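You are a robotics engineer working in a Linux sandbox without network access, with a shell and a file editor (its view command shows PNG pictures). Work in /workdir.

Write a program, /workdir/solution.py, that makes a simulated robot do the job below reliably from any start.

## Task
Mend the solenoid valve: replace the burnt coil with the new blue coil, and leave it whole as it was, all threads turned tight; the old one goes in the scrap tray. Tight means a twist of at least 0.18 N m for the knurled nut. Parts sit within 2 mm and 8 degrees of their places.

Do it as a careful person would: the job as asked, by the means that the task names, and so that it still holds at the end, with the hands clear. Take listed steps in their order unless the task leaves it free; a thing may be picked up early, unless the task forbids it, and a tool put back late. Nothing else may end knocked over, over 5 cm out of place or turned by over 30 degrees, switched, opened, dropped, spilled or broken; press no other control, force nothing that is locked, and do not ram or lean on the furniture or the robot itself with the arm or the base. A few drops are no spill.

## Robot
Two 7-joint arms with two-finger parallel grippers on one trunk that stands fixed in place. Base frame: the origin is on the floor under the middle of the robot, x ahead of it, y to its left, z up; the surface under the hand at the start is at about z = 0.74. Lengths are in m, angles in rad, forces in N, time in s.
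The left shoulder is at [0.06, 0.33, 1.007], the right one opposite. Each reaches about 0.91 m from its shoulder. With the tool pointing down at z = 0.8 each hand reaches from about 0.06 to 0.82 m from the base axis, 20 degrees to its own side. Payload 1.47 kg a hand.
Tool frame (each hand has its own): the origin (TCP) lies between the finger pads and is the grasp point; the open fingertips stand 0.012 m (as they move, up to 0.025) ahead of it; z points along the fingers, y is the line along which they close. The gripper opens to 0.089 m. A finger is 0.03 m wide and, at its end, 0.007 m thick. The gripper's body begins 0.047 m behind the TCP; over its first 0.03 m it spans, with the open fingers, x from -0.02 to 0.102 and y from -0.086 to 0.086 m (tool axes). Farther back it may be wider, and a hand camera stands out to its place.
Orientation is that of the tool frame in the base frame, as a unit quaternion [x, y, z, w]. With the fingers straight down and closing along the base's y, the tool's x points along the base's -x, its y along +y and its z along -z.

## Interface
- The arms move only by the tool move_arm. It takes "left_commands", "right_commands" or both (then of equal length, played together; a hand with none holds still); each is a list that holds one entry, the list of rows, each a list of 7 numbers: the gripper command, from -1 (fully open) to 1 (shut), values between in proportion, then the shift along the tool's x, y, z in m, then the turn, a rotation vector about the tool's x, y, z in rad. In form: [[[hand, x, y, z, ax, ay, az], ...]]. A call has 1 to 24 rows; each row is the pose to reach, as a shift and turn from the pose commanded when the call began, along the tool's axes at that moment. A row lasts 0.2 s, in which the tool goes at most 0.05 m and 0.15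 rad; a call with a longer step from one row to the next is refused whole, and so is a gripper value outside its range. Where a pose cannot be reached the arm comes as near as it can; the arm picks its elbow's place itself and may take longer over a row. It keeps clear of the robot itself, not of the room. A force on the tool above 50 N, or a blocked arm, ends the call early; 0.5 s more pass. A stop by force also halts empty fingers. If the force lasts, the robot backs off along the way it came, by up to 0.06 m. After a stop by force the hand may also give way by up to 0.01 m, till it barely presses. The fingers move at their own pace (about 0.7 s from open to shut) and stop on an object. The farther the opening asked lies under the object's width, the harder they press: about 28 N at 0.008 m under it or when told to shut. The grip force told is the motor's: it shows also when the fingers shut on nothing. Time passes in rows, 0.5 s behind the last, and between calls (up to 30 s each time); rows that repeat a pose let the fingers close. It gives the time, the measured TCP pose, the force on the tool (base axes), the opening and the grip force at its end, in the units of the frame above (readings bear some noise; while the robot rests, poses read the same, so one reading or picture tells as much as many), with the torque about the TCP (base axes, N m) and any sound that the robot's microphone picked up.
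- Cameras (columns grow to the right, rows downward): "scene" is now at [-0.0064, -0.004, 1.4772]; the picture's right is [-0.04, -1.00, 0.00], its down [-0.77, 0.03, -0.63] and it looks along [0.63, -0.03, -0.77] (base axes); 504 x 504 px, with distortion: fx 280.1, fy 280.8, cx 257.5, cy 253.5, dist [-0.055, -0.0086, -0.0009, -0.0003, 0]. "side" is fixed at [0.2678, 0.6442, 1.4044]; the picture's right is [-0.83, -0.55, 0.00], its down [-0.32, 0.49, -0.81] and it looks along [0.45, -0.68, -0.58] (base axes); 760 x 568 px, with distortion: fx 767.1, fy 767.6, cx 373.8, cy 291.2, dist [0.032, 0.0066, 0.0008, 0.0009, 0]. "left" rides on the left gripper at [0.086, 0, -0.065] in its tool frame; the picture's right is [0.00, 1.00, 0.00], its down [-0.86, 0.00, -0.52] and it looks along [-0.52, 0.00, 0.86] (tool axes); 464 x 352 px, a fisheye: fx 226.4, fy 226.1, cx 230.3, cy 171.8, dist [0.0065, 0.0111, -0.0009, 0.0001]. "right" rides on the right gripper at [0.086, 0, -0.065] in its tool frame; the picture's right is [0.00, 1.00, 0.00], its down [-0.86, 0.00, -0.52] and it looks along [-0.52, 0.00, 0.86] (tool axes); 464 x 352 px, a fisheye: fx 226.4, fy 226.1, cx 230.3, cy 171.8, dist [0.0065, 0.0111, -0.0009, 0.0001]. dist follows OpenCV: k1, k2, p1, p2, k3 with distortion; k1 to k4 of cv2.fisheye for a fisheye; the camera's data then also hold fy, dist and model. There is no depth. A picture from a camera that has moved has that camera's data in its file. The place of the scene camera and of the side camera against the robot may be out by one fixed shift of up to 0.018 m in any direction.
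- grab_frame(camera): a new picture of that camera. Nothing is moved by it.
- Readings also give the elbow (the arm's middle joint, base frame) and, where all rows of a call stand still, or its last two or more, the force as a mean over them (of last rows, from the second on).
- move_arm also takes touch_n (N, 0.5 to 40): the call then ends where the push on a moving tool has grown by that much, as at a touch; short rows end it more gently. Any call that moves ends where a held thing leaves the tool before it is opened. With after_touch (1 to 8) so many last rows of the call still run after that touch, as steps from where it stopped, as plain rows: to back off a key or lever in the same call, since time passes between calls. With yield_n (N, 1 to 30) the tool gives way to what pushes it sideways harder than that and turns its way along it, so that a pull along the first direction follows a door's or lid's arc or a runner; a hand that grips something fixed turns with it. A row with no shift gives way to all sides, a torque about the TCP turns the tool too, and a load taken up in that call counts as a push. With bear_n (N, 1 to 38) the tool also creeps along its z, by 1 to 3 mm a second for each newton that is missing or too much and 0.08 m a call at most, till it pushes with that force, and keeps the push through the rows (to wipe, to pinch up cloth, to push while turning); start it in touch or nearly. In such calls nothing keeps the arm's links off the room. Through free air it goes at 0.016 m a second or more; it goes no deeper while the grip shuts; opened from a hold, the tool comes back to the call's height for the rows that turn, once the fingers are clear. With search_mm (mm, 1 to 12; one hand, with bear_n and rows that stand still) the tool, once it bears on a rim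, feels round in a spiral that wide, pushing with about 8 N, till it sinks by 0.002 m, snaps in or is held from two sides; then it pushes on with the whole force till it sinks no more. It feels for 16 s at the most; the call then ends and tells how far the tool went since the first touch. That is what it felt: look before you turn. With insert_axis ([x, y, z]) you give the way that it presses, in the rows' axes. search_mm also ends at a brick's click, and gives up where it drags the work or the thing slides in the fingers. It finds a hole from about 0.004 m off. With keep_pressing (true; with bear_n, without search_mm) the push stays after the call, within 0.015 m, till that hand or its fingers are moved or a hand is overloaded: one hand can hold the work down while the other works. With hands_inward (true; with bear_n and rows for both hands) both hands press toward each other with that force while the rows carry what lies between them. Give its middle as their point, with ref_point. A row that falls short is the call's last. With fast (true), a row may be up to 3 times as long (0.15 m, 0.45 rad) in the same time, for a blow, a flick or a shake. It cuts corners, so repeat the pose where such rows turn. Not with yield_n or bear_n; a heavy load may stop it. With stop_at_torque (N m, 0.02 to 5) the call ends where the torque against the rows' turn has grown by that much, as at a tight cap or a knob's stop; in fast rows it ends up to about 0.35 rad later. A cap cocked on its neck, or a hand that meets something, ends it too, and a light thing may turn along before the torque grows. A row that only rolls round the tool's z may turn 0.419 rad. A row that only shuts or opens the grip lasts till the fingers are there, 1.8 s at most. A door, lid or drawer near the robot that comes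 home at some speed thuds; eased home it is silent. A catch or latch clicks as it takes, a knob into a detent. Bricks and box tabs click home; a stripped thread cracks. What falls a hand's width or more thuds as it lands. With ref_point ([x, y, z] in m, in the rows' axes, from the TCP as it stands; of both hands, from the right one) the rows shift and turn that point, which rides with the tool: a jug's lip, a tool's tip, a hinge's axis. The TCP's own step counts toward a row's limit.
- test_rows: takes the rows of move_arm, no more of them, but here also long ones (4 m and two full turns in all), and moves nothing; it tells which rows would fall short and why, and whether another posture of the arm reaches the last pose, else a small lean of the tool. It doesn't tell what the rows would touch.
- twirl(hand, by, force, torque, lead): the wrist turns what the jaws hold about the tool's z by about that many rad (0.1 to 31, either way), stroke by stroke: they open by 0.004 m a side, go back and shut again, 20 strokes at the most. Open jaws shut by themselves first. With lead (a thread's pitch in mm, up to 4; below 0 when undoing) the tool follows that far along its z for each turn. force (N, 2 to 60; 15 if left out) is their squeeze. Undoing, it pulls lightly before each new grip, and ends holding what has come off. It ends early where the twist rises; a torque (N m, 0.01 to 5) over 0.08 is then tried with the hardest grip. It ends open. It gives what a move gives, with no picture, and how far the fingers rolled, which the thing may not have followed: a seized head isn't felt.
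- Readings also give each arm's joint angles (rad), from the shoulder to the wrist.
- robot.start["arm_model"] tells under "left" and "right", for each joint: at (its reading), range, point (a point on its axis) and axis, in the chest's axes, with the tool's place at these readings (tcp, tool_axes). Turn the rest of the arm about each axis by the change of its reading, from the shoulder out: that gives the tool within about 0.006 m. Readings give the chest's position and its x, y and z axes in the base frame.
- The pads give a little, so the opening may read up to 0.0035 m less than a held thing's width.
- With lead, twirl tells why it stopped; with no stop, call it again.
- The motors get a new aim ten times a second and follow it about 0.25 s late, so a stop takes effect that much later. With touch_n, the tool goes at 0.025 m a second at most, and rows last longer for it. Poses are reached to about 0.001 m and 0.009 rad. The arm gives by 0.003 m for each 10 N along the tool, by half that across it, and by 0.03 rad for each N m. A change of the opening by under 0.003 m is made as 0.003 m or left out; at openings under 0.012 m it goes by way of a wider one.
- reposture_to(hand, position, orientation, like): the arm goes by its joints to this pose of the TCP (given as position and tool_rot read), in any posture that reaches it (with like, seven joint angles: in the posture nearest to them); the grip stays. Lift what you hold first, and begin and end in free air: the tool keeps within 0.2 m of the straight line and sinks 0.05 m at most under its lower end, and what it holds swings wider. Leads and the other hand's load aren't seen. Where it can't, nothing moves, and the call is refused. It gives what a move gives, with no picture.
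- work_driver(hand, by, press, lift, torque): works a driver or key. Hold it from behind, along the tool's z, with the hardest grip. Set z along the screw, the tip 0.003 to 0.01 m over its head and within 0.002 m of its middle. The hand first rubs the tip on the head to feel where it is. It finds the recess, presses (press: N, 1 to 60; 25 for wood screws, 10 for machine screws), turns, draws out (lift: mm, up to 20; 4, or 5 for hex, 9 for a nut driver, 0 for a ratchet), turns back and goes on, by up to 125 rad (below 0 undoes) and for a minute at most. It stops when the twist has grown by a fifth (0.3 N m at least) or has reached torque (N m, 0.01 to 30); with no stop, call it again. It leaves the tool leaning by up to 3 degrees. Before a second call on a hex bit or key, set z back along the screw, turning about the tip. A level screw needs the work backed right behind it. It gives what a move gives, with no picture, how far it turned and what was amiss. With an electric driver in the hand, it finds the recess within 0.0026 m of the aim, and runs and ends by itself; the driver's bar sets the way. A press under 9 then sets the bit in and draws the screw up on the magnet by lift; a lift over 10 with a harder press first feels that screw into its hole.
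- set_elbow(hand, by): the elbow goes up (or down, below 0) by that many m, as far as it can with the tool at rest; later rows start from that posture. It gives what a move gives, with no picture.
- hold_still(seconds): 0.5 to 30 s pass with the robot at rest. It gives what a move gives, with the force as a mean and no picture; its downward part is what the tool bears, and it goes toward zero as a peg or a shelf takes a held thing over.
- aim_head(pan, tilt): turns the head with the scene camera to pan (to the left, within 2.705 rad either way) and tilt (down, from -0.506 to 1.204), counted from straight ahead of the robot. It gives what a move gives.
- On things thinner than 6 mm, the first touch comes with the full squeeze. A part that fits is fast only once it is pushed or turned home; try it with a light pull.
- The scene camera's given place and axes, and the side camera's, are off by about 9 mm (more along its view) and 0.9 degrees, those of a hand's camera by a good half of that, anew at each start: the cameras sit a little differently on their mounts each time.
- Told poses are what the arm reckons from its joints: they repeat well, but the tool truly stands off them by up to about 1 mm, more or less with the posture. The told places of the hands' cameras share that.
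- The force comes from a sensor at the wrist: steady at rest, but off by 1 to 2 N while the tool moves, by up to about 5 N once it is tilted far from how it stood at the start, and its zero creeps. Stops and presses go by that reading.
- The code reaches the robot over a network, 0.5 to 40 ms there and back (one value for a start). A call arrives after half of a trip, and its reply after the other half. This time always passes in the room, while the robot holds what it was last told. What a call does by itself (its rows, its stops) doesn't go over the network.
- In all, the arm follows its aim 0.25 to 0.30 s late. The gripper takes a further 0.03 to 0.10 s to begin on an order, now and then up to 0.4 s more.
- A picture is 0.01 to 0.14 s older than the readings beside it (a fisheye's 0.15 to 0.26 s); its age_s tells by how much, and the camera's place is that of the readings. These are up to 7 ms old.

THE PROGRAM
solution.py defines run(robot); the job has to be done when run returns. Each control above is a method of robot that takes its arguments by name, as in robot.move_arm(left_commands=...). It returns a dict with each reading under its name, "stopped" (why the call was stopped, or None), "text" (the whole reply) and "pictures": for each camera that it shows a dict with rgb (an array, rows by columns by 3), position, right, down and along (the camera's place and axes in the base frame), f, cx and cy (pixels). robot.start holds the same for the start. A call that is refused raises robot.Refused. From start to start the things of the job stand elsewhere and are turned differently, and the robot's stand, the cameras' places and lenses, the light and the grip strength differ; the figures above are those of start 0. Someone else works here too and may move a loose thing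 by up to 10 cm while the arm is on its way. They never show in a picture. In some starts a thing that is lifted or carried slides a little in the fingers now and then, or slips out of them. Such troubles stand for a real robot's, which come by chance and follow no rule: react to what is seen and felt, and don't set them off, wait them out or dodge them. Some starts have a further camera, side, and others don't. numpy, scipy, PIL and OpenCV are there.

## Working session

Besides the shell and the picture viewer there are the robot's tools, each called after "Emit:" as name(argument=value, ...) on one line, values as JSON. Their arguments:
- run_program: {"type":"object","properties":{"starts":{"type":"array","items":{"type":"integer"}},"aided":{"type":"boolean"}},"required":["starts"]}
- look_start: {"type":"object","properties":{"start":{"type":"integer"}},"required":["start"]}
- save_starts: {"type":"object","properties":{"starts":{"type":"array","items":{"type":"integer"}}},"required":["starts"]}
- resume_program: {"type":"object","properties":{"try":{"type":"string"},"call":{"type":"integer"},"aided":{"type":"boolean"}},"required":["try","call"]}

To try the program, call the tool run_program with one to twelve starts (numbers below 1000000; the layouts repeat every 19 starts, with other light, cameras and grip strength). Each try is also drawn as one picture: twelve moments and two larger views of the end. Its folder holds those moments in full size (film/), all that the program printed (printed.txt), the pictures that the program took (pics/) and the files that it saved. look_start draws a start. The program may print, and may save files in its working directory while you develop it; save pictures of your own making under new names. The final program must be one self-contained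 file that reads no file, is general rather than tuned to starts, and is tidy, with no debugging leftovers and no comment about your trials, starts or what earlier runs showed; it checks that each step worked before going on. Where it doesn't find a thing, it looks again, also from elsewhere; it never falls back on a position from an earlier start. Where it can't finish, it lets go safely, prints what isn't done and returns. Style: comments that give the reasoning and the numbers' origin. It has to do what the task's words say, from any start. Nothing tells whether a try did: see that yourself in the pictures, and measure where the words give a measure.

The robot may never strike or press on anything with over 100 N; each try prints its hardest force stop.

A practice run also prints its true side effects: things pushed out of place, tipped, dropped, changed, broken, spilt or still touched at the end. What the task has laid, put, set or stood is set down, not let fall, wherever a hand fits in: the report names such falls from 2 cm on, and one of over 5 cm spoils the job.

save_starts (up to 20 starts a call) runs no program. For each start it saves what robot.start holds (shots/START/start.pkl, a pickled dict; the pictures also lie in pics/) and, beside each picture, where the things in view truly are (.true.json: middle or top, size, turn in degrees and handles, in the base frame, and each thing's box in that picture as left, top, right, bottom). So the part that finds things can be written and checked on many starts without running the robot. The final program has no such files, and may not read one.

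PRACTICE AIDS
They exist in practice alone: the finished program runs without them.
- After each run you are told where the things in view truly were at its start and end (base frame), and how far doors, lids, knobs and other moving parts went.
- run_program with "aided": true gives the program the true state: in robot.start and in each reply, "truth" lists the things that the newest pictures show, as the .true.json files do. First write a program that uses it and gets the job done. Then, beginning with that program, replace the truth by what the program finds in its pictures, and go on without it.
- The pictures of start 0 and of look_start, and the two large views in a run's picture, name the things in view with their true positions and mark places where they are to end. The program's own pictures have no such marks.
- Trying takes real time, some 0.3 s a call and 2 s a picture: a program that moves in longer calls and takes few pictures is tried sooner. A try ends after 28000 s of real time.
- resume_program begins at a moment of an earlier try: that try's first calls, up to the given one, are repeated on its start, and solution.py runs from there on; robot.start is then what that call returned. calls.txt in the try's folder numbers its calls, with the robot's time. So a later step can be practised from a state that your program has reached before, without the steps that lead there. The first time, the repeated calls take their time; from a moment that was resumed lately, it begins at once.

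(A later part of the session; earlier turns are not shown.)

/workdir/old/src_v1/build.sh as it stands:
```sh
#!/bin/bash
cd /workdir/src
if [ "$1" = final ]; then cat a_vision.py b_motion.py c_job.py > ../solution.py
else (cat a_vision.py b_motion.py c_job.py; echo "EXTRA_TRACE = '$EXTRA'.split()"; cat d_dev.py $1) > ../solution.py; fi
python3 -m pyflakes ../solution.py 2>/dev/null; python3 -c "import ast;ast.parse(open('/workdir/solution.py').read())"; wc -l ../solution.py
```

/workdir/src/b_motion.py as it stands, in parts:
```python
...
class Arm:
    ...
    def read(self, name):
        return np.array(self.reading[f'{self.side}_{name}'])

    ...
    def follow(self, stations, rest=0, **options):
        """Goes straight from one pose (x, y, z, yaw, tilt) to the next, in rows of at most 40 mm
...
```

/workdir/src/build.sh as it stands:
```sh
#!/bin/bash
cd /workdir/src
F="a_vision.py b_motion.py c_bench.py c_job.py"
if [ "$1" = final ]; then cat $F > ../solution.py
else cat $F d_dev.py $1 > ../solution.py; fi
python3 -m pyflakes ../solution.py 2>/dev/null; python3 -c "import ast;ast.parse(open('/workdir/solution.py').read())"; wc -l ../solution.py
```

```bash
cd /workdir && cat src/c_bench.py
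```

```text
# ---------------------------------------------------------------------------------- the bench

TRAY_FLOOR, TRAY_RIM, TRAY_EXTENT = 0.004, 0.030, np.array([0.075, 0.055])
ALL_ROUND = np.arange(24) * 15 * DEGREE
LOOKOUTS = [np.array([x, y, 0]) for x, y in ((0.62, 0.1), (0.62, -0.2), (0.42, -0.15), (0.42, 0.15), (0.58, 0.38))]


class Thing:
    """One part of the valve and what is known of its pose."""

    def __init__(self, name, part, shares, level):
        self.name, self.part = name, part
        self.shares, self.level = np.array(shares), level  # its seat: a mix of the stems' places, and a height
        self.foot, self.axes = np.zeros(3), np.eye(3)
        self.seated = False
        self.lost = False  # it may lie anywhere, and any way up

    @property
    def yaw(self):
        return direction(self.axes[:, 0])

    @property
    def upright(self):
        return self.axes[2, 2] > np.cos(20 * DEGREE)

    def points(self):
        return self.foot + self.part.points @ self.axes.T

    def stand(self, foot, yaw):
        self.foot, self.axes = foot, spin(yaw)

    def turn_over(self):
        """Takes it to lie the other way up, with its first grip where it was."""
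        self.foot = self.foot + 2 * self.axes @ self.part.grips[0][0]
        self.axes = self.axes * [1, -1, -1]

    def went_astray(self, how):
        self.seated, self.lost = False, True
        return Mishap(f'the {self.name} {how}')


def footprint(middle, yaw, extent):
    """The grid's cells that a box covers."""
    along, across, _ = np.moveaxis(np.abs((GRID - at_height(middle, 0)) @ spin(yaw)), -1, 0)
    return (along < extent[0]) & (across < extent[1])


class Bench:
    """Knows what stands where, finds it with the cameras, and moves the hands over it."""

    def __init__(self, robot):
        self.robot = robot
        self.arms = [Arm(robot, 'left'), Arm(robot, 'right')]
        self.table = 0.74  # as the task gives it, until a touch tells it better
        self.scene_gain, self.scene_shift = None, np.zeros(3)
        self.leaflet, self.valve = np.zeros((2, *GRID.shape[:2]))  # heights of what does not move
        self.bare = np.ones(GRID.shape[:2], bool)
        self.things, self.tray = [], None

    def relief(self, things):
        """A map of how high these things stand over the table."""
        heights = np.zeros(GRID.shape[:2])
        for points in map(Thing.points, things):
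            np.maximum.at(heights, cells(points), points[:, 2] - self.table)
        return heights

    def heights(self, without=None):
        """A map of how high all stands that is known and in no hand."""
        held = [arm.held for arm in self.arms]
        heights = self.relief([thing for thing in self.things if thing is not without and thing not in held])
        if self.tray:
            rim_cells = footprint(*self.tray, TRAY_EXTENT + 0.002) & ~footprint(*self.tray, TRAY_EXTENT - 0.007)
            heights = np.maximum(heights, TRAY_RIM * rim_cells)
        return np.max([ndimage.maximum_filter(heights, 3), self.leaflet, self.valve], axis=0)

    def clearance(self, heights, points, place, yaw, tilt=0.0):
        """How far points that ride with the tool are above the map at a pose."""
        points = place + points @ hand_axes(yaw, tilt).T
        return np.min(points[:, 2] - self.table - heights[cells(points)])

    def airspace(self):
        """A map of the heights that a moving hand keeps: 12 mm beside and 15 mm above all that is
        known, and above a coil anywhere, since someone may have moved one."""
        return np.maximum(ndimage.maximum_filter(self.heights(), 11) + 0.015, NEW_COIL.face + 0.008)

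    def travel(self, arm, place, yaw, tilt=0.0):
        """Takes the hand up as far as the way needs, then across and down as soon as it can: the
        lower a part is carried, the less harm a slip does."""
        for other in self.arms:
            if other is not arm:
                self.park(other)
        start, end = np.r_[arm.place, arm.yaw, arm.tilt], np.r_[place, arm.unwound(place, yaw), tilt]
        legs = int(max(apart(start, end) / 0.03, np.linalg.norm(end[3:] - start[3:]) / 0.125)) + 1
        way = np.linspace(start, end, 3 * legs + 1)
        for pose in way[1:-1]:
            pose[4] = np.clip(pose[4], -arm.most_tilt(pose[:3], pose[3]), arm.most_tilt(pose[:3], pose[3]))
        airspace, points = self.airspace(), arm.points()
        needed = [pose[2] - self.clearance(airspace, points, pose[:3], *pose[3:]) for pose in way]
        stations = []
        for k in range(0, len(way), 3):
            spot = at_height(way[k], max(way[k, 2], *needed[max(k - 3, 0):]))
            stations.append(np.r_[arm.within_reach(spot, *way[k, 3:]), way[k, 3:]])
        arm.follow(stations + [end] * (np.linalg.norm(stations[-1] - end) > 1e-6))

    def park(self, arm):
        if not arm.parked:
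            arm.move(arm.within_reach(at_height(arm.place, max(arm.place[2], self.table + 0.18)), arm.yaw, arm.tilt))
            arm.move(arm.within_reach(at_height(arm.place - 0.08 * heading(arm.bearing(arm.place)), self.table + 0.28)), tilt=0.0)
            arm.park()

    def nearest(self, place):
        return min(self.arms, key=lambda arm: arm.stretch(place))

    # ------------------------------------------------------------------------------ looking

    def lookout(self, arm, airspace, place, height, yaw):
        """The nearest place to one at that height where the hand may be."""
        spot = arm.within_reach(at_height(place, self.table + height))
        return arm.within_reach(spot - min(self.clearance(airspace, arm.points(), spot, yaw), 0) * UP)

    def look_down(self, arm, place, height=0.16):
        """A picture of a place from nearly straight above, where nothing hides or leans over it."""
        airspace, poses = self.airspace(), []
        for yaw in ALL_ROUND:
            wanted = at_height(place + 0.06 * heading(yaw), self.table + height)  # the camera is 86 mm out
            spot = self.lookout(arm, airspace, wanted, height, yaw)
            if arm.reaches(spot, yaw):
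                effort = abs(arm.unwound(spot, yaw) - arm.yaw) + arm.awkwardness(spot, yaw)
                poses.append((100 * np.linalg.norm(spot - wanted) + effort, tuple(spot), yaw))
        _, spot, yaw = min(poses)
        self.travel(arm, np.array(spot), yaw)
        return arm.look()

    def look_round(self, arm, place, height):
        """Pictures of a place from four sides."""
        airspace, shots = self.airspace(), []
        yaws = arm.bearing(place) + DEGREE * np.array([55, 138, 222, 305])
        for yaw in yaws if arm.roll(arm.place, arm.yaw) < PI else yaws[::-1]:
            self.travel(arm, self.lookout(arm, airspace, place - 0.02 * heading(yaw), height, yaw), yaw)
            shots.append(arm.look())
        return shots

    def overview(self):
        """A picture from the head, with the arms out of the way."""
        for arm in self.arms:
            self.park(arm)
        picture = self.robot.grab_frame(camera='scene')['pictures']['scene']
        pose = picture['position'] + self.scene_shift, told_axes(picture)
        if self.scene_gain is None:
            self.scene_gain = white_balance(Shot(picture, 1, *pose).sample(GRID[40:200, 120:400] + self.table * UP))
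        return Shot(picture, self.scene_gain, *pose)

    def sweep(self, first=None):
        """Pictures of the whole table, one after the other: from the head, then from the hands."""
        yield first or self.overview()
        for place in LOOKOUTS:
            yield self.look_down(self.nearest(at_height(place, self.table)), place, 0.26)

    # ------------------------------------------------------------------------------ getting to know the bench

    def survey(self):
        """Finds the valve, calibrates both hand cameras on it, and maps it."""
        for arm in self.arms:
            arm.grip(WIDEST)
            arm.park()
        scene = self.overview()
        self.map_table(scene)
        stems = next((tops for shot in self.sweep(scene) if (tops := find_nuts(shot, self.table + NUT_TOP)) is not None), None)
        if stems is None:
            raise Stuck('the valve was not found')
        self.valve = NUT_TOP * footprint(stems.mean(0), 0, (0.04, 0.08))
        self.arms.sort(key=lambda arm: arm.stretch(stems.mean(0)))
        arm = self.arms[0]
        snaps = self.learn_camera(arm, stems)
        self.feel_height(arm)
        arm.calibrate(snaps, self.table + NUT_TOP)
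        self.learn_camera(self.arms[1], arm.stems)
        self.middle = at_height(arm.stems.mean(0), self.table)
        seen = find_nuts(scene, self.table + NUT_TOP)
        if seen is not None:
            self.scene_shift = at_height(self.middle - seen.mean(0), 0)
        scene.position += self.scene_shift
        self.map_table(scene)
        self.map_valve(arm, [arm.shot(*snap) for snap in snaps])

    def map_table(self, scene):
        """Notes where the table is bare, and the leaflet, a white sheet that rises 1.75 in 1."""
        rgb = scene.sample(GRID + self.table * UP)
        white = (rgb.min(-1) > 125).astype(np.uint8)
        self.bare = matches(rgb, 'table') & (white == 0)
        white = cv2.morphologyEx(white, cv2.MORPH_CLOSE, np.ones((9, 9), np.uint8))
        white = cv2.morphologyEx(white, cv2.MORPH_OPEN, np.ones((33, 33), np.uint8))
        sheet = np.zeros_like(white)
        for contour in cv2.findContours(white, cv2.RETR_EXTERNAL, cv2.CHAIN_APPROX_SIMPLE)[0]:
            if GRID[contour[..., 1].max(), 0, 0] > 0.9:  # it stands at the back
                cv2.fillConvexPoly(sheet, cv2.convexHull(contour), 1)
        self.leaflet = np.minimum(1.75 * CELL * ndimage.distance_transform_edt(ndimage.maximum_filter(sheet, 5)), 0.28)

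    def learn_camera(self, arm, stems):
        """Looks at the nuts from all round and from two heights, and calibrates the arm's camera."""
        arm.stems, snaps = stems * [1, 1, 0], []
        for height, roll in ((0.22, 40), (0.155, 40), (0.155, 115), (0.155, 200), (0.155, 295), (0.22, 250), (0.22, 130), (0.16, 75)):
            place = arm.within_reach(at_height(arm.stems.mean(0), self.table + height))
            self.travel(arm, place, arm.bearing(place) - arm.inward * roll * DEGREE)
            snaps.append(arm.snap())
            if len(snaps) == 1 and (seen := find_nuts(arm.shot(*snaps[0]), self.table + NUT_TOP)) is not None:
                arm.stems = seen
            agreed = arm.calibrate(snaps, self.table + NUT_TOP)
        if agreed < 6:
            raise Mishap(f'the {arm.side} camera could not be calibrated')
        return snaps

    def nut_yaw(self, arm):
        """The hand's yaw at a nut: the fingers close across the line of the stems."""
        line, place = direction(arm.stems[1] - arm.stems[0]), arm.stems.mean(0)
        return arm.unwound(place, min((line, line + PI), key=lambda yaw: arm.awkwardness(place, yaw)))

    def feel_height(self, arm):
        """Touches the top of a nut, which gives the table's height as this arm reckons it."""
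        opening = NUT.width / 2
        place = at_height(min(arm.stems, key=arm.stretch), self.table + NUT_TOP + fingertips(opening) + 0.02)
        arm.grip(opening)
        self.travel(arm, place, self.nut_yaw(arm))
        arm.settle(place, arm.yaw)
        if not arm.rise(-0.04, 3):
            raise Mishap('the nut is not where it was seen')
        self.table = arm.place[2] - fingertips(opening) - NUT_TOP
        arm.move(place)
        arm.grip(WIDEST)

    def map_valve(self, arm, shots):
        """Tells the burnt coil, and the way that the connectors point, by where it is brownest."""
        def warmth(stem, yaw, distance, z):
            points = at_height(stem, self.table + BODY_TOP) + box([distance], np.linspace(-0.005, 0.005, 5), [z]) @ spin(yaw).T
            rgb = np.vstack([shot.sample(points[None])[0] for shot in shots if (shot.position - points[2]) @ heading(yaw) > 0.03] or [np.ones((1, 3))])
            return np.median(np.log((rgb[:, 0] + 1) / (rgb[:, 2] + 1)))

        line = direction(arm.stems[1] - arm.stems[0])
        sides = line - PI / 2, line + PI / 2
        walls = [sum(warmth(stem, yaw, 0.0195, 0.024) for yaw in sides) for stem in arm.stems]
        if np.ptp(walls) < 0.15:
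            raise Mishap('neither coil looks burnt')
        burnt, sound = np.eye(2)[np.argsort(walls)[::-1]]
        self.facing = max(sides, key=lambda yaw: warmth(burnt @ arm.stems, yaw, 0.028, 0.019))
        # Its mounting strip, its body, and the studs.
        self.valve = np.max([0.012 * footprint(self.middle, self.facing, (0.015, 0.105)),
                             BODY_TOP * footprint(self.middle + 0.005 * heading(self.facing), self.facing, (0.036, 0.08)),
                             *(STUD_TOP * footprint(stem, 0, (0.007, 0.007)) for stem in arm.stems)], axis=0)
        self.nuts = [Thing('nut', NUT, shares, NUT_SEAT) for shares in np.eye(2)]
        self.bridge = Thing('bridge', BRIDGE, (0.5, 0.5), BRIDGE_SEAT)
        self.ring = Thing('seal ring', RING, burnt, RING_SEAT)
        self.old_coil = Thing('burnt coil', OLD_COIL, burnt, BODY_TOP)
        self.new_coil = Thing('new coil', NEW_COIL, burnt, BODY_TOP)
        self.things = [*self.nuts, self.bridge, self.ring, self.old_coil,
                       Thing('other coil', OLD_COIL, sound, BODY_TOP), Thing('other ring', RING, sound, RING_SEAT)]
        for thing in self.things:
            thing.stand(*self.seat(arm, thing))
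            thing.seated = True

    def seat(self, arm, thing):
        """The foot and yaw that a part has on the valve, as this arm reckons them."""
        across = direction(arm.stems[1] - arm.stems[0]) + PI / 2
        yaw = across - PI / 2 if thing.part is BRIDGE else across + PI * (np.cos(across - self.facing) < 0)
        return at_height(thing.shares @ arm.stems, self.table + thing.level), yaw

    def find_tray(self, arm=None):
        """Finds the scrap tray, the only red patch of its size; with an arm, from above by its camera."""
        def seen_in(shot):
            patches = shot.patches('red', self.table + 0.8 * TRAY_RIM, 0.006)
            if patches:
                self.tray = patches[0][0], patches[0][2]
            return patches and patches[0][1] > 0.85 * 4 * np.prod(TRAY_EXTENT)

        if arm and any(seen_in(self.look_down(arm, self.tray[0], 0.22)) for _ in range(3)):
            return
        if not any(seen_in(shot) for shot in self.sweep()):
            raise Stuck('the scrap tray was not found')

    def in_tray(self, thing):
        return footprint(*self.tray, TRAY_EXTENT - 0.012)[cells(thing.points().mean(0))]

    # ------------------------------------------------------------------------------ finding a part

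    def lookalikes(self, thing):
        """The cells where its colour shows without it: on the leaflet, and on things of the same colour."""
        taken = self.relief([other for other in self.things if other is not thing and other.part.colour == thing.part.colour]) > 0
        if thing.part.colour == 'red':
            taken |= footprint(*self.tray, TRAY_EXTENT)
        return ndimage.maximum_filter(taken, 3) | (self.leaflet > 0.03)

    def candidates(self, thing, shot):
        """Places on the table where one picture shows a patch that may be the part, nearest first."""
        size, lookalikes = np.prod(np.ptp(thing.part.points[:, :2], axis=0)), self.lookalikes(thing)
        places = [at_height(place, self.table) for place, area, _ in shot.patches(thing.part.colour, self.table + thing.part.face, 0.15 * size)
                  if area < 3 * size and not lookalikes[cells(place)]]
        return sorted(places, key=lambda place: apart(place, thing.foot))

    def locate(self, thing, arm):
        """Measures a part that stands on the table, from right above it. Someone may have moved it."""
        for _ in range(3):
            shot = self.look_down(arm, thing.foot)
            sightings = (thing.part.measure(shot, guess, thing.yaw, 0.025, PI) for guess in self.candidates(thing, shot)[:3])
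            seen = next(filter(None, sightings), None)
            if not seen:
                raise thing.went_astray('is not where it was left')
            moved = apart(seen.foot, thing.foot)
            thing.stand(seen.foot, seen.yaw)
            if moved < 0.03:
                return

    def blobs(self, thing, shots, place):
        """The middles of spaces near a place that have the part's colour from at least three sides."""
        window = tuple(slice(max(index - 90, 0), index + 90) for index in cells(place))
        space = GRID[window] + UP * (self.table + np.arange(0.003, 0.125, 0.005))[:, None, None, None]
        votes = np.array([sum(matches(shot.sample(layer), thing.part.colour).astype(int) for shot in shots) for layer in space])
        labels, _ = ndimage.label((votes >= 3) & ~self.lookalikes(thing)[window])
        sizes = np.bincount(labels.ravel())
        least = 0.1 * len(thing.part.points)  # half its volume, since a cell holds four of its points
        middles = [np.average(space[labels == k], axis=0, weights=votes[labels == k] - 2.9) for k in np.flatnonzero(sizes > least)[1:]]
        return sorted(middles, key=lambda middle: apart(middle, place))

    def search(self, thing):
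        """Finds a lost part and how it lies: first round where it was lost, then all over the table."""
        for place in (thing.foot, *LOOKOUTS):
            place = at_height(place, self.table)
            for middle in self.blobs(thing, self.look_round(self.nearest(place), place, 0.22), place)[:3]:
                shots = self.look_round(self.nearest(middle), middle, middle[2] - self.table + 0.1)
                overlap, foot, axes = thing.part.find_pose(shots, middle)
                if overlap > 0.55:
                    thing.foot, thing.axes = foot, axes
                    return self.tell_sides(thing, shots)
        raise Stuck(f'the {thing.name} was not found')

    def tell_sides(self, thing, shots):
        """A flat nut or ring has the same outline either way up. For the ring it does not matter;
        of the nut, the edges tell whether its collar is on top."""
        def quality(part, foot):
            return sum(seen.quality for shot in shots if (seen := part.measure(shot, foot, 0.0, 0.006)))

        flat = abs(thing.axes[2, 2]) > 0.8
        if thing.axes[2, 2] < 0 and (thing.part is RING or thing.part is NUT and flat):
            thing.turn_over()
        if thing.part is NUT and flat:
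            knurl = thing.foot + 0.010 * thing.axes[:, 2]
            if quality(UPTURNED_NUT, knurl - 0.006 * UP) > quality(NUT, knurl - 0.010 * UP):
                thing.turn_over()
```

```bash
cd /workdir && cat src/c_job.py
```

```text
# ---------------------------------------------------------------------------------- handling parts

TILTS = np.arange(-60, 61, 10) * DEGREE
BETWEEN_ARMS = np.array([0.45, 0.0, 0.0])

# A way to take a part: offset is its foot in the tool's axes, opening that of the fingers on the way down.
Grasp = namedtuple('Grasp', 'arm yaw tilt offset width opening')


class Handler(Bench):
    """Takes parts, sets them down, and rights them after a fall."""

    def plain_grasp(self, arm, part, yaw):
        """From straight above. The small parts get less play, for they sit close to others."""
        play = 0.006 if part in (NUT, RING) else 0.012
        return Grasp(arm, yaw, 0.0, (fingertips(part.width) + part.tips) * UP, part.width, part.width + play)

    def has_room(self, heights, grasp, foot):
        """Whether the arm can come down to the grasp, with the part's foot there, and meet nothing."""
        arm, yaw, tilt = grasp[:3]
        place = foot - hand_axes(yaw, tilt) @ grasp.offset
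        return (arm.reaches(place, yaw, tilt) and arm.reaches(place + 0.03 * UP, yaw, tilt)
                and self.clearance(heights, np.vstack([finger_points(grasp.opening), BODY_POINTS]), place, yaw, tilt) > -0.0005)

    def plan(self, thing, arms, goal=None, goal_yaw=None):
        """The best plain grasp of an upright part that also lets it be put at goal, or None."""
        part, heights, own, ways = thing.part, self.heights(thing), self.relief([thing]), []
        for rank, arm in enumerate(arms):
            for yaw in thing.yaw + np.array([-PI / 2, PI / 2]) if part is BRIDGE else ALL_ROUND:
                grasp = self.plain_grasp(arm, part, yaw)
                if self.has_room(np.maximum(heights, own * (part.period > PI)), grasp, thing.foot):
                    cost = 3 * rank + arm.awkwardness(thing.foot, yaw)
                    if goal is not None:
                        cost += self.end_yaw(heights, grasp, thing, goal, goal_yaw)[0]
                    if part is NEW_COIL:  # the camera should see the connector
                        cost += 4 * max(0, abs(wrap(yaw + PI - thing.yaw)) - 1.0)
                    ways.append((cost, grasp))
        return min((way for way in ways if way[0] < np.inf), key=lambda way: way[0], default=(0, None))[1]

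    def end_yaw(self, heights, grasp, thing, goal, goal_yaw=None):
        """The hand's easiest yaw for putting the part at goal, turned to goal_yaw: (awkwardness, yaw)."""
        period = thing.part.period
        yaws = ALL_ROUND if goal_yaw is None or not period else grasp.yaw + goal_yaw - thing.yaw + np.arange(0, 2 * PI, period)
        ways = sorted((grasp.arm.awkwardness(goal, yaw), yaw) for yaw in yaws)
        return next((way for way in ways if self.has_room(heights, grasp._replace(yaw=way[1]), goal)), (np.inf, None))

    def any_grasps(self, thing):
        """All ways to take a part however it lies, each with a cost for a scant or slanting hold."""
        # It may lie on something that is not on the map.
        heights = np.maximum(np.maximum(self.heights(thing), self.relief([thing])), thing.points()[:, 2].min() - self.table)
        up = thing.axes[:, 2]
        for rank, (point, across, width) in enumerate(thing.part.grips):
            if across is None:
                yaws = ALL_ROUND[::2] if abs(up[2]) > 0.9 else direction(up) + np.array([0, PI])
            else:
                line = thing.axes @ across
                yaws = direction(line) + np.array([-PI / 2, PI / 2]) if abs(line[2]) < 0.6 else []
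            for arm, yaw, tilt, depth, aside in product(self.arms, yaws, TILTS, (0.009, 0.005, 0.001), (0, -0.005, 0.005, -0.01, 0.01)):
                offset = [aside, 0, fingertips(width) - depth] - thing.axes @ point @ hand_axes(yaw, tilt)
                for play in (0.016, 0.008):
                    grasp = Grasp(arm, yaw, tilt, offset, width, width + play)
                    if self.has_room(heights, grasp, thing.foot):
                        yield 0.05 * rank + 20 * (abs(aside) - depth - play) + 0.2 * abs(tilt) + 0.05 * arm.awkwardness(thing.foot, yaw), grasp
                        break

    def reach_for(self, thing, grasp):
        """Brings the open fingers round the part, after a last look from just above it."""
        arm, yaw, tilt, part = grasp.arm, grasp.yaw, grasp.tilt, thing.part
        lowest = (finger_points(grasp.opening) - grasp.offset) @ hand_axes(yaw, tilt)[2] + thing.foot[2]
        above = thing.points()[:, 2].max() + 0.010 - lowest.min()
        place = thing.foot - hand_axes(yaw, tilt) @ grasp.offset
        self.travel(arm, arm.within_reach(place + (above + 0.01) * UP, yaw, tilt), yaw, tilt)
        yaw = arm.yaw
        if not thing.lost and (part is NUT or not thing.seated):
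            arm.grip(grasp.opening + 0.02)
            if thing.seated:
                seen = part.measure_height(arm.look(), thing.foot, 0.0)
            else:
                seen = part.measure(arm.look(), thing.foot, thing.yaw, 0.008, self.swing(arm, thing))
            if not seen:
                raise thing.went_astray('is no longer where it was seen')
            yaw += wrap(seen.yaw - thing.yaw) * (part is BRIDGE)
            thing.stand(at_height(thing.foot, seen.foot[2]) if thing.seated else seen.foot, seen.yaw)
        arm.grip(grasp.opening)
        place = thing.foot - hand_axes(yaw, tilt) @ grasp.offset
        arm.settle(place + above * UP, yaw, tilt)
        # The ring is only 5 mm thick, so the fingers feel for what it lies on and rise from there.
        if arm.rise(-above - 0.003 * (part is RING), 3):
            if arm.place[2] > place[2] + 0.004:
                raise thing.went_astray('could not be reached by the fingers')
            place[2] = arm.place[2] + 0.0008
        arm.settle(place, yaw, tilt)

    def swing(self, arm, thing):
        """How far a part's yaw is searched from close by. A finger hides a connector that points aside."""
        hidden = thing.part.period > PI and abs(wrap(arm.yaw + PI - thing.yaw)) > 70 * DEGREE
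        return 0.0 if hidden else 10 * DEGREE

    def hold(self, arm, thing, width):
        """Shuts the fingers on a part."""
        arm.grip(width - thing.part.pinch)
        if abs(arm.read('grip_width') - width) > 0.002:
            raise thing.went_astray('was missed by the fingers')
        arm.attach(thing)

    def lift(self, arm):
        """Lifts the held part off the table, or clear of the studs, unless something holds it back."""
        thing = arm.held
        bottom = thing.points()[:, 2].min() - self.table
        near_studs = apart(thing.foot, self.middle) < STEM_GAP / 2 + thing.part.radius
        if arm.rise(max(0.015, near_studs * (STUD_TOP + 0.008 - bottom)), 12):
            arm.held = None
            raise thing.went_astray('does not come free')
        thing.seated = False

    def take(self, thing, grasp):
        arm = grasp.arm
        self.reach_for(thing, grasp)
        self.hold(arm, thing, grasp.width)
        if not (thing.lost or thing.seated):
            # The fingers have pushed it about. While it still stands on the table, its height is known.
            seen = thing.part.measure(arm.look(), thing.foot, thing.yaw, 0.008, self.swing(arm, thing))
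            if seen:
                thing.stand(seen.foot, seen.yaw)
                arm.attach(thing)
        self.lift(arm)

    def let_go(self, arm):
        """Opens, and lifts the fingers 15 mm above the part."""
        thing, arm.held = arm.held, None
        arm.grip(arm.held_width + 0.008)
        arm.rise(thing.points()[:, 2].max() + 0.015 - arm.place[2] - (finger_points(arm.opening) @ arm.axes[2]).min(), 8)

    def set_down(self, arm, spot, yaw, tilt=0.0):
        """Lowers the held part over a spot until it touches, and lets go if that is at the spot's height."""
        thing = arm.held
        load = (arm.offset + thing.part.points @ arm.turn.T) @ hand_axes(yaw, tilt).T
        place = spot - at_height(load.mean(0), load[:, 2].min())
        self.travel(arm, arm.within_reach(place + 0.04 * UP, yaw, tilt), yaw, tilt)
        if not arm.move(place - 0.01 * UP, touch_n=3) or arm.place[2] > place[2] + 0.011:  # it may have slid by that much
            arm.rise(0.03, 8)
            return False
        self.let_go(arm)
        thing.foot = thing.foot - (thing.points()[:, 2].min() - spot[2]) * UP
        return True

    def put_aside(self, arm, near=None, tilt=0.0):
        """Sets the held part down on a bare spot with room for the hand round it: the nearest to a
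        given place, with the hand in the arm's plane, or else the nearest to the valve on the arm's side."""
        thing = arm.held
        for _ in range(4):
            heights = self.heights()
            room, room_for_hand = (CELL * ndimage.distance_transform_edt(free) for free in (self.bare & (heights == 0), heights < 0.06))
            stretch = arm.stretch(GRID + (self.table + 0.03) * UP)
            usable = (room > thing.part.radius + 0.04) & (room_for_hand > 0.125) & (NEAREST + 0.04 < stretch) & (stretch < REACH - 0.06)
            wanted = self.middle - 0.17 * heading(arm.bearing(self.middle)) if near is None else near
            spots = sorted(GRID[::4, ::4][usable[::4, ::4]] + self.table * UP, key=lambda spot: apart(spot, wanted))
            load = (arm.offset + thing.part.points @ arm.turn.T) @ hand_axes(0, tilt)[2]
            for spot in spots:
                yaw = arm.bearing(spot) + (PI if near is not None else np.clip(arm.roll(spot, arm.yaw), PI / 2, 3 * PI / 2))
                if self.clearance(heights, BODY_POINTS, spot - load.min() * UP, yaw, tilt) > 0.005:
                    break
            else:
                break
            if self.set_down(arm, spot, yaw, tilt):
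                return
            self.bare[footprint(spot, 0, (0.03, 0.03))] = False
        raise Stuck(f'no place was found to set the {thing.name} down')

    def shift(self, thing):
        """Takes a part however it lies and sets it down between the arms, as upright as one tilt of
        the hand makes it. That is a quarter turn at most, so a part that is upside down needs two."""
        ups, corners, ways = np.array([hand_axes(0, tilt)[2] for tilt in TILTS]), np.vstack(thing.part.solids), []
        for cost, grasp in self.any_grasps(thing):
            turn = hand_axes(grasp.yaw, grasp.tilt).T @ thing.axes
            bottom, fingers, body = ((points @ ups.T).min(0) for points in (grasp.offset + corners @ turn.T, finger_points(grasp.width), BODY_POINTS))
            lean = np.arccos(np.clip(ups @ turn[:, 2], -1, 1))
            costs = cost + 3 * np.maximum(lean, 10 * DEGREE) + 0.2 * np.abs(TILTS) + 100 * np.maximum(bottom - fingers, 0)
            costs[(fingers < bottom - 0.004) | (body < bottom + 0.012)] = np.inf
            ways.append((costs.min(), grasp, TILTS[costs.argmin()]))
        cost, grasp, tilt = min(ways, key=lambda way: way[0], default=(np.inf, None, None))
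        if cost == np.inf:
            raise thing.went_astray('lies where no hand can take it')
        was_upright = thing.upright
        self.take(thing, grasp)
        self.put_aside(grasp.arm, BETWEEN_ARMS, tilt)
        thing.lost = not was_upright
        if was_upright:
            thing.stand(at_height(thing.foot, self.table), thing.yaw)

    def check_seat(self, arm, thing):
        """Looks whether the part sits on its seat (a nut: anywhere on its stud), and notes that."""
        seat, yaw = self.seat(arm, thing)
        shot = arm.look()
        if thing.part is NUT:
            seen = NUT.measure_height(shot, at_height(seat, thing.foot[2]), yaw)
        else:
            seen = thing.part.measure(shot, seat, yaw, 0.008)
        thing.seated = bool(seen) and apart(seen.foot, seat) < (0.0013 if thing.part is RING else 0.002)
        if thing.seated:
            thing.stand(at_height(seat, seen.foot[2]), yaw)
            thing.lost = False
        return thing.seated

    def recover(self, thing):
        """Sees to it that a lost part stands on the table again, unless it is where it belongs."""
        for _ in range(6):
            self.search(thing)
            arm = self.nearest(thing.foot)
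            if thing is self.old_coil and self.in_tray(thing):
                thing.lost = False
            elif thing.upright and thing.foot[2] < self.table + 0.005:
                thing.stand(at_height(thing.foot, self.table), thing.yaw)
                thing.lost = False
            elif not (thing.upright and apart(thing.foot, self.seat(arm, thing)[0]) < 0.005 and self.check_seat(arm, thing)):
                self.shift(thing)
            if not thing.lost:
                return
        raise Stuck(f'the {thing.name} could not be stood upright')

    def fetch(self, thing, arms, goal=None, goal_yaw=None):
        """Takes an upright part with one of these arms so that it can be put at goal.

        What none of them reaches both here and there is first stood between the two arms.
        """
        for _ in range(3):
            if not thing.seated:
                self.locate(thing, arms[0] if arms[0].stretch(thing.foot + 0.1 * UP) < REACH else self.nearest(thing.foot))
            grasp = self.plan(thing, arms, goal, goal_yaw)
            if grasp:
                self.take(thing, grasp)
                return grasp._replace(yaw=grasp.arm.yaw)
            self.shift(thing)
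        raise Stuck(f'the {thing.name} is out of reach')


# ---------------------------------------------------------------------------------- the job

STROKE = 80 * DEGREE  # the fingers' swing about a nut; farther round they would meet the bridge's handle
TWIST, LEAST_TWIST = 0.26, 0.22  # N m. The task asks for 0.18; a mean of readings is good to 0.015.
TRIES = 12


class Job(Handler):
    """The work on the valve."""

    def worker(self, thing):
        """The arm for a part's seat: the nearer one to the valve, if it reaches."""
        place = at_height(self.seat(self.arms[0], thing)[0], self.table + STUD_TOP + 0.055)
        return self.arms[0] if self.arms[0].stretch(place) <= REACH else self.nearest(place)

    def fit(self, arm, seat, yaw):
        """Lowers the held part over the studs to a seat, with the hand at that yaw."""
        def place(z, yaw):
            return at_height(seat, z) - hand_axes(yaw) @ arm.offset

        thing, yaw = arm.held, arm.unwound(seat, yaw)
        self.travel(arm, place(self.table + STUD_TOP + 0.015, yaw), yaw)
        seen = thing.part.measure_height(arm.look(), thing.foot, thing.yaw)
        if seen and abs(seen.foot[2] - thing.foot[2]) > 0.0015:  # it has slid down in the fingers
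            thing.foot = at_height(thing.foot, seen.foot[2])
            arm.attach(thing)
        arm.settle(place(self.table + STUD_TOP + 0.005, yaw), yaw)
        turns, searches = [6, -6, 12, -12, 18, -18], 3
        while arm.rise(seat[2] - 0.005 - thing.foot[2], 5):
            high = thing.foot[2] - seat[2]
            if high < 0.003:
                return
            if thing.part is NEW_COIL and high < 0.012 and turns:  # the connector rests on its lugs
                turned = yaw + turns.pop(0) * DEGREE
                arm.settle(place(thing.foot[2] + 0.002, turned), turned)
            elif searches:
                searches -= 1
                arm.move(arm.place, rest=1, bear_n=10, search_mm=3)
                seat = at_height(thing.foot, seat[2])
                arm.move(arm.place + 0.002 * UP)
            else:
                break
        self.lift(arm)
        raise Mishap(f'the {thing.name} does not go onto the stem')

    # ------------------------------------------------------------------------------ threads

    def reach_for_nut(self, nut):
        """Brings the open fingers round a nut that is on its stud; returns the arm."""
        arm = self.worker(nut)
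        nut.foot = at_height(self.seat(arm, nut)[0], nut.foot[2])
        self.reach_for(nut, self.plain_grasp(arm, NUT, self.nut_yaw(arm)))
        return arm

    def stroke(self, arm, nut, turn, **options):
        """Opens, swings back, grips the nut and turns it, following its thread. Returns the force
        before the grip, and whether the twist ended the turn."""
        def rows(opening, start, end, count):
            return [(opening, step[:3], step[3], 0.0) for step in np.linspace(start, end, count + 1)[1:]]

        grasp = self.plain_grasp(arm, NUT, self.nut_yaw(arm) - turn / 2)
        here, back = (np.r_[nut.foot + grasp.offset, yaw] for yaw in (arm.yaw, grasp.yaw))
        arm.play(rows(arm.opening, here, here, 1) + rows(grasp.opening, here, here, 1) + rows(grasp.opening, here, back, 4))
        force = arm.read('ft_force')
        arm.grip(NUT.width - NUT.pinch)
        if abs(arm.read('grip_width') - NUT.width) > 0.002:
            raise nut.went_astray('was missed by the fingers')
        stopped = arm.play(rows(arm.opening, back, back + [0, 0, PITCH * turn / (2 * PI), turn], 10 if options else 4), **options)
        nut.foot = nut.foot + PITCH * (arm.yaw - grasp.yaw) / (2 * PI) * UP
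        return force, stopped

    def comes_off(self, arm, nut, force):
        """Pulls 3 mm on the gripped nut: a thread answers with 8 N, a free nut with under 1 N and is lifted."""
        arm.move(arm.place + 0.003 * UP, rest=2)
        if np.linalg.norm(arm.read('ft_force') - force) > 2.5:
            return False
        nut.foot = nut.foot + 0.003 * UP
        self.hold(arm, nut, NUT.width)
        self.lift(arm)
        return True

    def remove_nut(self, nut):
        if nut.seated:
            arm = self.reach_for_nut(nut)
            # Its six turns take 27 strokes.
            if not any(self.comes_off(arm, nut, self.stroke(arm, nut, STROKE)[0]) for _ in range(45)):
                raise Stuck('a nut does not come off')
            self.put_aside(arm)

    def start_nut(self, nut):
        """Sets a nut on its stud and gives it a first turn about its own axis, wherever that is in the fingers."""
        arm = self.worker(nut)
        top, middle = at_height(self.seat(arm, nut)[0], self.table + STUD_TOP - 0.001), self.nut_yaw(arm)
        self.fetch(nut, [arm], top + 0.01 * UP)
        self.fit(arm, top, middle + STROKE / 2)
        foot = nut.foot - 0.0006 * UP
        arm.play([(arm.opening, foot - hand_axes(yaw) @ arm.offset, yaw, 0.0) for yaw in np.linspace(arm.yaw, middle - STROKE / 2, 12)],
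                 stop_at_torque=0.1)
        self.let_go(arm)
        nut.foot, nut.seated = top, True

    def install_nut(self, nut):
        """Turns a nut down its stud until it meets the bridge."""
        if not nut.seated:
            self.start_nut(nut)
        arm = self.reach_for_nut(nut)
        for count in range(40):
            force, stopped = self.stroke(arm, nut, -STROKE, stop_at_torque=0.1)
            if stopped and nut.foot[2] < self.table + NUT_SEAT + 0.0025:
                nut.foot[2] = self.table + NUT_SEAT
                return self.open_and_rise(arm)
            if count == 4 and self.comes_off(arm, nut, force):
                raise Mishap('the nut has not caught its thread')
        raise nut.went_astray('does not come down on the bridge')

    def tighten(self, nut):
        """Turns a seated nut in small steps, reading the twist at rest, until that is enough.

        The pads slip on the knurl not far above TWIST. When they do, the nut is gripped anew.
        """
        def twist(count):
            readings = []
            for _ in range(count):
                arm.move(arm.place, rest=1)
                readings.append(arm.read('ft_torque')[2])
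            return np.mean(readings)

        arm = self.reach_for_nut(nut)
        place, middle, free, most = arm.place, self.nut_yaw(arm), arm.opening, 0.0
        for grips in range(1, 13):
            arm.move(place, middle + STROKE / 2 - 0.05 * (grips % 4))  # a new grip meets other teeth
            zero, felt, idle = twist(5), 0.0, 0
            arm.grip(NUT.width - NUT.pinch)
            while most < TWIST and idle < 10 and arm.yaw > middle - STROKE / 2:
                # A seated nut stiffens by about 1 N m a rad.
                arm.move(place, arm.yaw - (0.03 if max(most, felt) > 0.12 else 0.08), rest=1)
                felt = arm.read('ft_torque')[2] - zero
                if felt > max(most, LEAST_TWIST - 0.04):
                    felt = twist(4) - zero
                    most, idle = max(most, felt), idle * (felt < most + 0.01)
                idle += most > 0
            arm.grip(free)
            if most >= TWIST or most >= LEAST_TWIST and grips >= 3:
                arm.move(place, middle)
                self.open_and_rise(arm)
                return most
        raise Mishap('the nut does not get tight')

    # ------------------------------------------------------------------------------ the other steps

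    def find_new_coil(self):
        """Finds it before anything is taken apart."""
        if self.new_coil not in self.things:
            places = next(filter(None, (self.candidates(self.new_coil, shot) for shot in self.sweep())), None)
            if not places:
                raise Stuck('the new coil was not found')
            self.new_coil.foot = places[0]
            self.things.append(self.new_coil)
        self.locate(self.new_coil, self.nearest(self.new_coil.foot))

    def take_off(self, thing, arms, goal=None):
        """As fetch, for a part that may still be on the valve; each arm has its own idea of where that is."""
        if thing.seated:
            grasp = self.plan(thing, arms, goal) or self.plan(thing, self.arms)
            if grasp:
                thing.stand(*self.seat(grasp.arm, thing))
        return self.fetch(thing, arms, goal)

    def remove(self, thing):
        if thing.seated:
            self.put_aside(self.take_off(thing, [self.worker(thing)]).arm)

    def scrap(self):
        coil = self.old_coil
        if not self.in_tray(coil):
            floor = at_height(self.tray[0], self.table + TRAY_FLOOR)
            grasp = self.take_off(coil, self.arms, floor)
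            done = self.set_down(grasp.arm, floor, self.end_yaw(self.heights(), grasp, coil, floor)[1])
            if not done:
                self.put_aside(grasp.arm)
            self.find_tray(grasp.arm)
            if not self.in_tray(coil):
                raise Mishap('the scrap tray is no longer where it was seen')

    def install(self, thing):
        if not thing.seated:
            arm = self.worker(thing)
            seat, yaw = self.seat(arm, thing)
            grasp = self.fetch(thing, [arm], seat, yaw)
            _, hand_yaw = self.end_yaw(self.heights(), grasp, thing, seat, yaw)
            if hand_yaw is None:
                raise Mishap(f'the {thing.name} has turned in the fingers')
            self.fit(arm, seat, hand_yaw)
            self.let_go(arm)
            arm.grip(arm.opening + 0.02)
            if not self.check_seat(arm, thing):
                raise thing.went_astray('does not sit right')

    def open_and_rise(self, arm):
        arm.grip(min(arm.read('grip_width') + 0.006, WIDEST))
        arm.rise(0.04, 8)

    def back_off(self):
        """Sets down what is held, and raises an empty hand."""
        for arm in self.arms:
            if arm.held:
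                thing = arm.held
                self.put_aside(arm)
                thing.lost = True  # it may have turned in the fingers
            elif not arm.parked:
                self.open_and_rise(arm)

    def attempt(self, step, *arguments):
        """Does a step. After a mishap, all is first brought back to a known state."""
        for tries in range(TRIES):
            try:
                if tries:
                    self.back_off()
                for thing in self.things:
                    if thing.lost:
                        self.recover(thing)
                for arm in self.arms:
                    if abs(arm.read('joint angles')[2]) > 0.45 and self.things:  # the elbow drifts out of the arm's plane
                        self.park(arm)
                return step(*arguments)
            except Mishap as mishap:
                print(f'Trying again: {mishap}.')
                reason = mishap
        raise Stuck(reason)

    def steps(self):
        """What is to be done, in order. The parts are only known once the first step is done."""
        return [('find the valve', self.survey),
                ('find the scrap tray', self.find_tray),
                ('find the new coil', self.find_new_coil),
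                ('take off the first nut', lambda: self.remove_nut(self.nuts[0])),
                ('take off the second nut', lambda: self.remove_nut(self.nuts[1])),
                ('take off the bridge', lambda: self.remove(self.bridge)),
                ('take off the seal ring', lambda: self.remove(self.ring)),
                ('put the burnt coil in the scrap tray', self.scrap),
                ('fit the new coil', lambda: self.install(self.new_coil)),
                ('fit the seal ring', lambda: self.install(self.ring)),
                ('fit the bridge', lambda: self.install(self.bridge)),
                ('screw on the first nut', lambda: self.install_nut(self.nuts[0])),
                ('screw on the second nut', lambda: self.install_nut(self.nuts[1])),
                ('tighten the first nut', lambda: self.tighten(self.nuts[0])),
                ('tighten the second nut', lambda: self.tighten(self.nuts[1]))]


def run(robot):
    job = Job(robot)
    steps = job.steps()
    try:
        while steps:
            job.attempt(steps[0][1])
            steps.pop(0)
        print('The valve is mended.')
    except (Stuck, robot.Refused) as reason:
        print(f'Stopped, because {reason}. Not done: {"; ".join(words for words, _ in steps)}.')
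    try:
        job.back_off()
        for arm in job.arms:
            job.park(arm)
    except (Mishap, Stuck, robot.Refused) as reason:
        print(f'The hands could not be cleared: {reason}.')
```

```bash
cd /workdir && cat src/d_dev.py; cat dev/lg.sh; cat dev/ov.py; ls runs | tail -20
```

```text
# ===== development logging (not part of the final program)
import functools, pickle, traceback, time
_F = open('dev.txt', 'w', buffering=1)
_state = dict(depth=0, truth={}, n=0, clock=0)
np.set_printoptions(precision=4, suppress=True, linewidth=250)
_KEY = {'nut': 'knurled nut', 'bridge': 'clamp bridge', 'seal ring': 'ring', 'burnt coil': 'burnt coil', 'new coil': 'blue coil'}
def _s(x):
    if isinstance(x, Arm): return x.side[0].upper()
    if isinstance(x, Thing): return x.name
    if isinstance(x, (Shot, dict)): return type(x).__name__
    if isinstance(x, (list, tuple)): return '(' + ' '.join(map(_s, x[:6])) + ')'
    if isinstance(x, np.ndarray): return str(x.ravel()[:6])
    if isinstance(x, (float, np.floating)): return '%.4f' % x
    if callable(x): return 'fn'
    return str(x)
def _log(*a): print(' ' * _state['depth'] + ' '.join(map(str, a)), file=_F)
def _trace(cls, name, after=None):
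    f = getattr(cls, name)
    @functools.wraps(f)
    def g(self, *a, **k):
        _log(f"[{_state['n']} t{_state['clock']:.0f}]", name, *map(_s, a), *[f'{x}={_s(y)}' for x, y in k.items()])
        _state['depth'] += 1
        try:
            r = f(self, *a, **k)
            if r is not None or after: _log('->', _s(r) if r is not None else '', after(self, *a) if after else '')
            return r
        except (Mishap, Stuck) as e:
            if not hasattr(e, 'told'): _log('!!', type(e).__name__, e); e.told = 1
            raise
        finally: _state['depth'] -= 1
    setattr(cls, name, g)
def _true(thing):
    c = [x for x in _state['truth'] or [] if _KEY[thing.name] in x['name']]
    if not c: return None
    x = min(c, key=lambda x: np.linalg.norm(np.array(x['centre']) - thing.points().mean(0)))
    coil = 'coil' in thing.name
    yaw = np.radians(x['yaw'] - 90 * coil)
    return np.array(x['centre']) - thing.part.points[:, 2].max() / 2 * UP - coil * 0.0065 * heading(yaw), yaw, x.get('tilt'), x['centre']
def _err(thing):
    t = _true(thing)
    me = f'{thing.name} {thing.foot} yaw {thing.yaw / DEGREE:.0f} lean {np.degrees(np.arccos(np.clip(thing.axes[2, 2], -1, 1))):.0f}'
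    return me + (f' ERR {np.round((thing.foot - t[0]) * 1000, 1)} dyaw {wrap(thing.yaw - t[1]) / DEGREE:.0f} TRUE {t[3]} tilt {t[2]}' if t else ' no truth')
for _n in 'survey learn_camera find_tray find_new_coil fetch take put_aside set_down fit remove_nut start_nut tighten remove scrap install install_nut back_off plan overview reach_for shift recover blobs'.split():
    _trace(Job, _n)
_trace(Job, 'feel_height', lambda j, a: j.table)
_trace(Job, 'map_valve', lambda j, *a: (j.ring.shares, j.facing, [(a.side, a.stems[:, :2].ravel()) for a in j.arms]))
_trace(Job, 'locate', lambda j, t, *a: _err(t))
_trace(Job, 'search', lambda j, t, *a: 'FOUND ' + _err(t))
_trace(Job, 'check_seat', lambda j, a, t: 'SEAT ' + _err(t))
_trace(Job, 'hold', lambda j, a, t, w: f"w {a.held_width} f {a.read('finger_force')}")
_trace(Arm, 'rise', lambda a, *r: f"{a.read('position')} F {a.read('ft_force')} q2 {a.read('joint angles')[2]}")
_look = Arm.look
def _l(self):
    r = _look(self)
    if self.held and (t := _true(self.held)):
        _log(f"HELD {self.held.name} {np.round(self.offset * 1000, 1)} TRUE {np.round((t[0] - self.place) @ self.axes * 1000, 1)} dyaw {wrap(self.held.yaw - t[1]) / DEGREE:.0f} tilt {t[2]}")
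    return r
Arm.look = _l
_attach = Arm.attach
def _at(self, thing):
    _attach(self, thing); _log(f"ATTACH {thing.name} {np.round(self.offset * 1000, 1)} yaw {thing.yaw / DEGREE:.0f}")
Arm.attach = _at
_refine, _search, _find_pose = Part.refine, Part.search, Part.find_pose
def _r(self, *a):
    r = _refine(self, *a); _state['q'] = r[0]; return r
def _se(self, *a):
    r = _search(self, *a); _state['s'] = r[0]; return r
_poses, _shots = [], []
def _pack(shot): return dict(lens=shot.lens, gain=(shot.rgb.sum((0, 1)) / shot.lens['rgb'].sum((0, 1))), position=shot.position, axes=shot.axes)
def _fp(self, shots, middle):
    t = time.time(); r = _find_pose(self, shots, middle)
    _log('pose', self.colour, 'pic', _state.get('pic'), middle, '-> %.2f' % r[0], r[1], 'up', r[2][:, 2], '%.1fs' % (time.time() - t))
    _poses.append(dict(colour=self.colour, n=_state.get('pic'), shots=list(map(_pack, shots)), middle=middle, result=r, truth=_state['truth']))
    return r
Part.refine, Part.search, Part.find_pose = _r, _se, _fp
_measure = Part.measure
def _m(self, shot, *a, **k):
    r = _measure(self, shot, *a, **k)
    if _state.get('cal') is None:
        _log('m', self.colour + '*' * (self is UPTURNED_NUT), 'pic', _state.get('pic'), 'at', a[0], '-> %.2f %.2f' % (_state['s'], _state['q']), r and (f'{np.round((r.foot - a[0])[:2] * 1000, 1)} {wrap(r.yaw - a[1]) / DEGREE:.0f}'))
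        _shots.append(dict(_pack(shot), colour=self.colour, n=_state.get('pic'), args=a, result=r and tuple(r[:2]), truth=_state['truth'], by=[f.name for f in traceback.extract_stack() if f.name not in ('g', '_m', '<genexpr>')][-2:]))
    return r
Part.measure = _m
_cal = Arm.calibrate
def _c(self, *a):
    _state['cal'] = 1
    r = _cal(self, *a); _state['cal'] = None
    _log('cal', len(a[0]), r); return r
Arm.calibrate = _c
class _Proxy:
    def __init__(s, robot): s._r = robot; s.start = robot.start; s.Refused = robot.Refused
    def __getattr__(s, name):
        def call(**k):
            _state['n'] += 1
            try: r = getattr(s._r, name)(**k)
            except s.Refused as e:
                _log('REFUSED', name, e); raise
            _state['clock'] = r.get('clock', _state['clock'])
            if name == 'grab_frame': _state['truth'] = r.get('truth'); _state['pic'] = _state['n']
            side = 'left' if 'left_commands' in k else 'right'
            if r.get('stopped') and 'changed by as much' not in r['stopped']: _log('STOP', _state['n'], r['stopped'][:110], r.get(side + '_position'))
            if 'search_mm' in k: _log('SEARCH', _state['n'], r['text'][:300].replace('\n', ' | '))
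            for line in r.get('text', '').split('\n'):
                if any(w in line for w in ('sound', 'heard', 'thud', 'crack', 'click', 'short')): _log('TEXT', _state['n'], line[:160])
            if name == 'move_arm' and any(f.name == 'tighten' for f in traceback.extract_stack()):
                print(_state['n'], r[side + '_joint angles'][6], r[side + '_ft_torque'][2], r[side + '_grip_width'], r[side + '_finger_force'], file=_T)
            return r
        return call
_T = open('torque.txt', 'w', buffering=1)
_attempt = Job.attempt
def _a(self, step, *a):
    robot = self.robot
    _state['step'] = _state.get('step', -1) + 1
    if hasattr(self, 'new_coil') and not any(a.held for a in self.arms):
        def plain(o):
            if isinstance(o, (Arm, Thing)): return (type(o).__name__, id(o), {k: plain(v) for k, v in o.__dict__.items() if k not in ('reading', 'robot')})
            if isinstance(o, Part): return ('Part', [k for k, v in globals().items() if v is o][0])
            if isinstance(o, list): return [plain(x) for x in o]
            if isinstance(o, np.ndarray) and o.size > 1000 and o.dtype == float: return o.astype(np.float16)
            return o
        pickle.dump(dict(step=_state['step'], state={k: plain(v) for k, v in self.__dict__.items() if k != 'robot'}), open(f"state_{_state['n']}.pkl", 'wb'))
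    _log('STEP', _state['step'], 'at call', _state['n'])
    return _attempt(self, step, *a)
Job.attempt = _a
def _load(path):
    saved, made = pickle.load(open(path, 'rb')), {}
    def full(o):
        if isinstance(o, list): return [full(x) for x in o]
        if isinstance(o, np.ndarray) and o.dtype == np.float16: return o.astype(float)
        if isinstance(o, tuple) and isinstance(o[0], str):
            if o[0] == 'Part': return globals()[o[1]]
            if o[1] not in made:
                made[o[1]] = x = object.__new__(globals()[o[0]]); x.__dict__.update({k: full(v) for k, v in o[2].items()})
            return made[o[1]]
        return o
    return saved['step'], {k: full(v) for k, v in saved['state'].items()}
def _resume(path, last=99, extra=None):
    step, state = _load(path)
    def init(self, robot):
        self.__dict__.update(state)
        self.robot = robot
        reading = robot.hold_still(seconds=0.5)
        for a in self.arms: a.robot, a.reading = robot, reading; a.rebase()
    Job.__init__ = init
    steps = Job.steps
    Job.steps = lambda self: (extra(self) if extra else []) + steps(self)[step:last + 1]
    _state['step'] = step - 1
_run = run
def run(robot):
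    try: _run(_Proxy(robot))
    except Exception:
        _log(traceback.format_exc()); raise
    finally:
        pickle.dump(_shots, open('shots.pkl', 'wb')); pickle.dump(_poses, open('poses.pkl', 'wb'))
#!/bin/bash
# compact view of a dev log
f=$1; shift
grep -v -e ' cal ' -e '\] plan' -e '\] lift' -e 'force on the tool changed' -e '\] let_go' -e '-> Shot' -e '\] take' -e '-> True $' -e '-> ((dict' -e '-> [LR] $' $f | sed -e 's/  */ /g' -e 's/\b0\.\([0-9]\)/.\1/g' -e 's/^ //' | awk '/^->/{printf " %s",$0; next} {printf "\n%s",$0}' | cut -c1-${W:-230}
import sys,pickle; sys.path.insert(0,'/workdir/src'); sys.path.insert(0,'/workdir/dev')
from a_vision import *; from sheet import sheet
PARTS={'brass':NUT,'green':RING,'red':BRIDGE,'blue':NEW_COIL,'brown':OLD_COIL}
def shot(e): return Shot(e['lens'],np.float32(e['gain']),e['position'],e['axes'])
def tile(e,res=None,size=300,half=None):
    sh=shot(e); part=PARTS[e['colour']]; res=res or e['result']; foot,yaw=res or e['args'][:2]
    uv=sh.pixels(part.outline(sh,foot,yaw)[0]); c=(uv.max(0)+uv.min(0))/2; h=half or max(np.ptp(uv,axis=0))/2*1.35
    k=size/(2*h); M=np.array([[k,0,size/2-k*c[0]],[0,k,size/2-k*c[1]]])
    im=cv2.warpAffine(np.clip(sh.rgb*1.5,0,255).astype(np.uint8),M,(size,size),flags=cv2.INTER_CUBIC)
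    for p in uv*k+M[:,2]: cv2.circle(im,tuple(np.rint(p).astype(int)),1,(255,255,255) if res else (255,0,255),-1)
    return im
if __name__=='__main__':
    S=pickle.load(open(sys.argv[1]+'/shots.pkl','rb'))
    if len(sys.argv)>2: S=[e for e in S if e['n'] in map(int,sys.argv[2:])]
    sheet([tile(e) for e in S],6,'/tmp/s1.png',labels=[e['n'] for e in S])
017_start15
017_start16
017_start17
017_start18
017_start7
017_start8
017_start9
018_start0
019_start0
020_start0
021_start0
022_start1
022_start10
022_start2
022_start3
022_start6
022_start9
023_start1
023_start10
023_start3
```

```bash
cd /workdir && python3 - <<'E'
p='src/c_bench.py'; s=open(p).read()
s=s.replace("        arm.follow(stations + [end] * (np.linalg.norm(stations[-1] - end) > 1e-6))","        arm.follow(stations if np.allclose(stations[-1], end) else stations + [end])")
open(p,'w').write(s)
p='src/b_motion.py'; s=open(p).read()
s=s.replace("return np.array(self.reading[f'{self.side}_{name}'])","return np.array(self.reading[f'{self.side}_{name}'])[()]")
open(p,'w').write(s)
E
src/build.sh
```

```text
1585 ../solution.py
```

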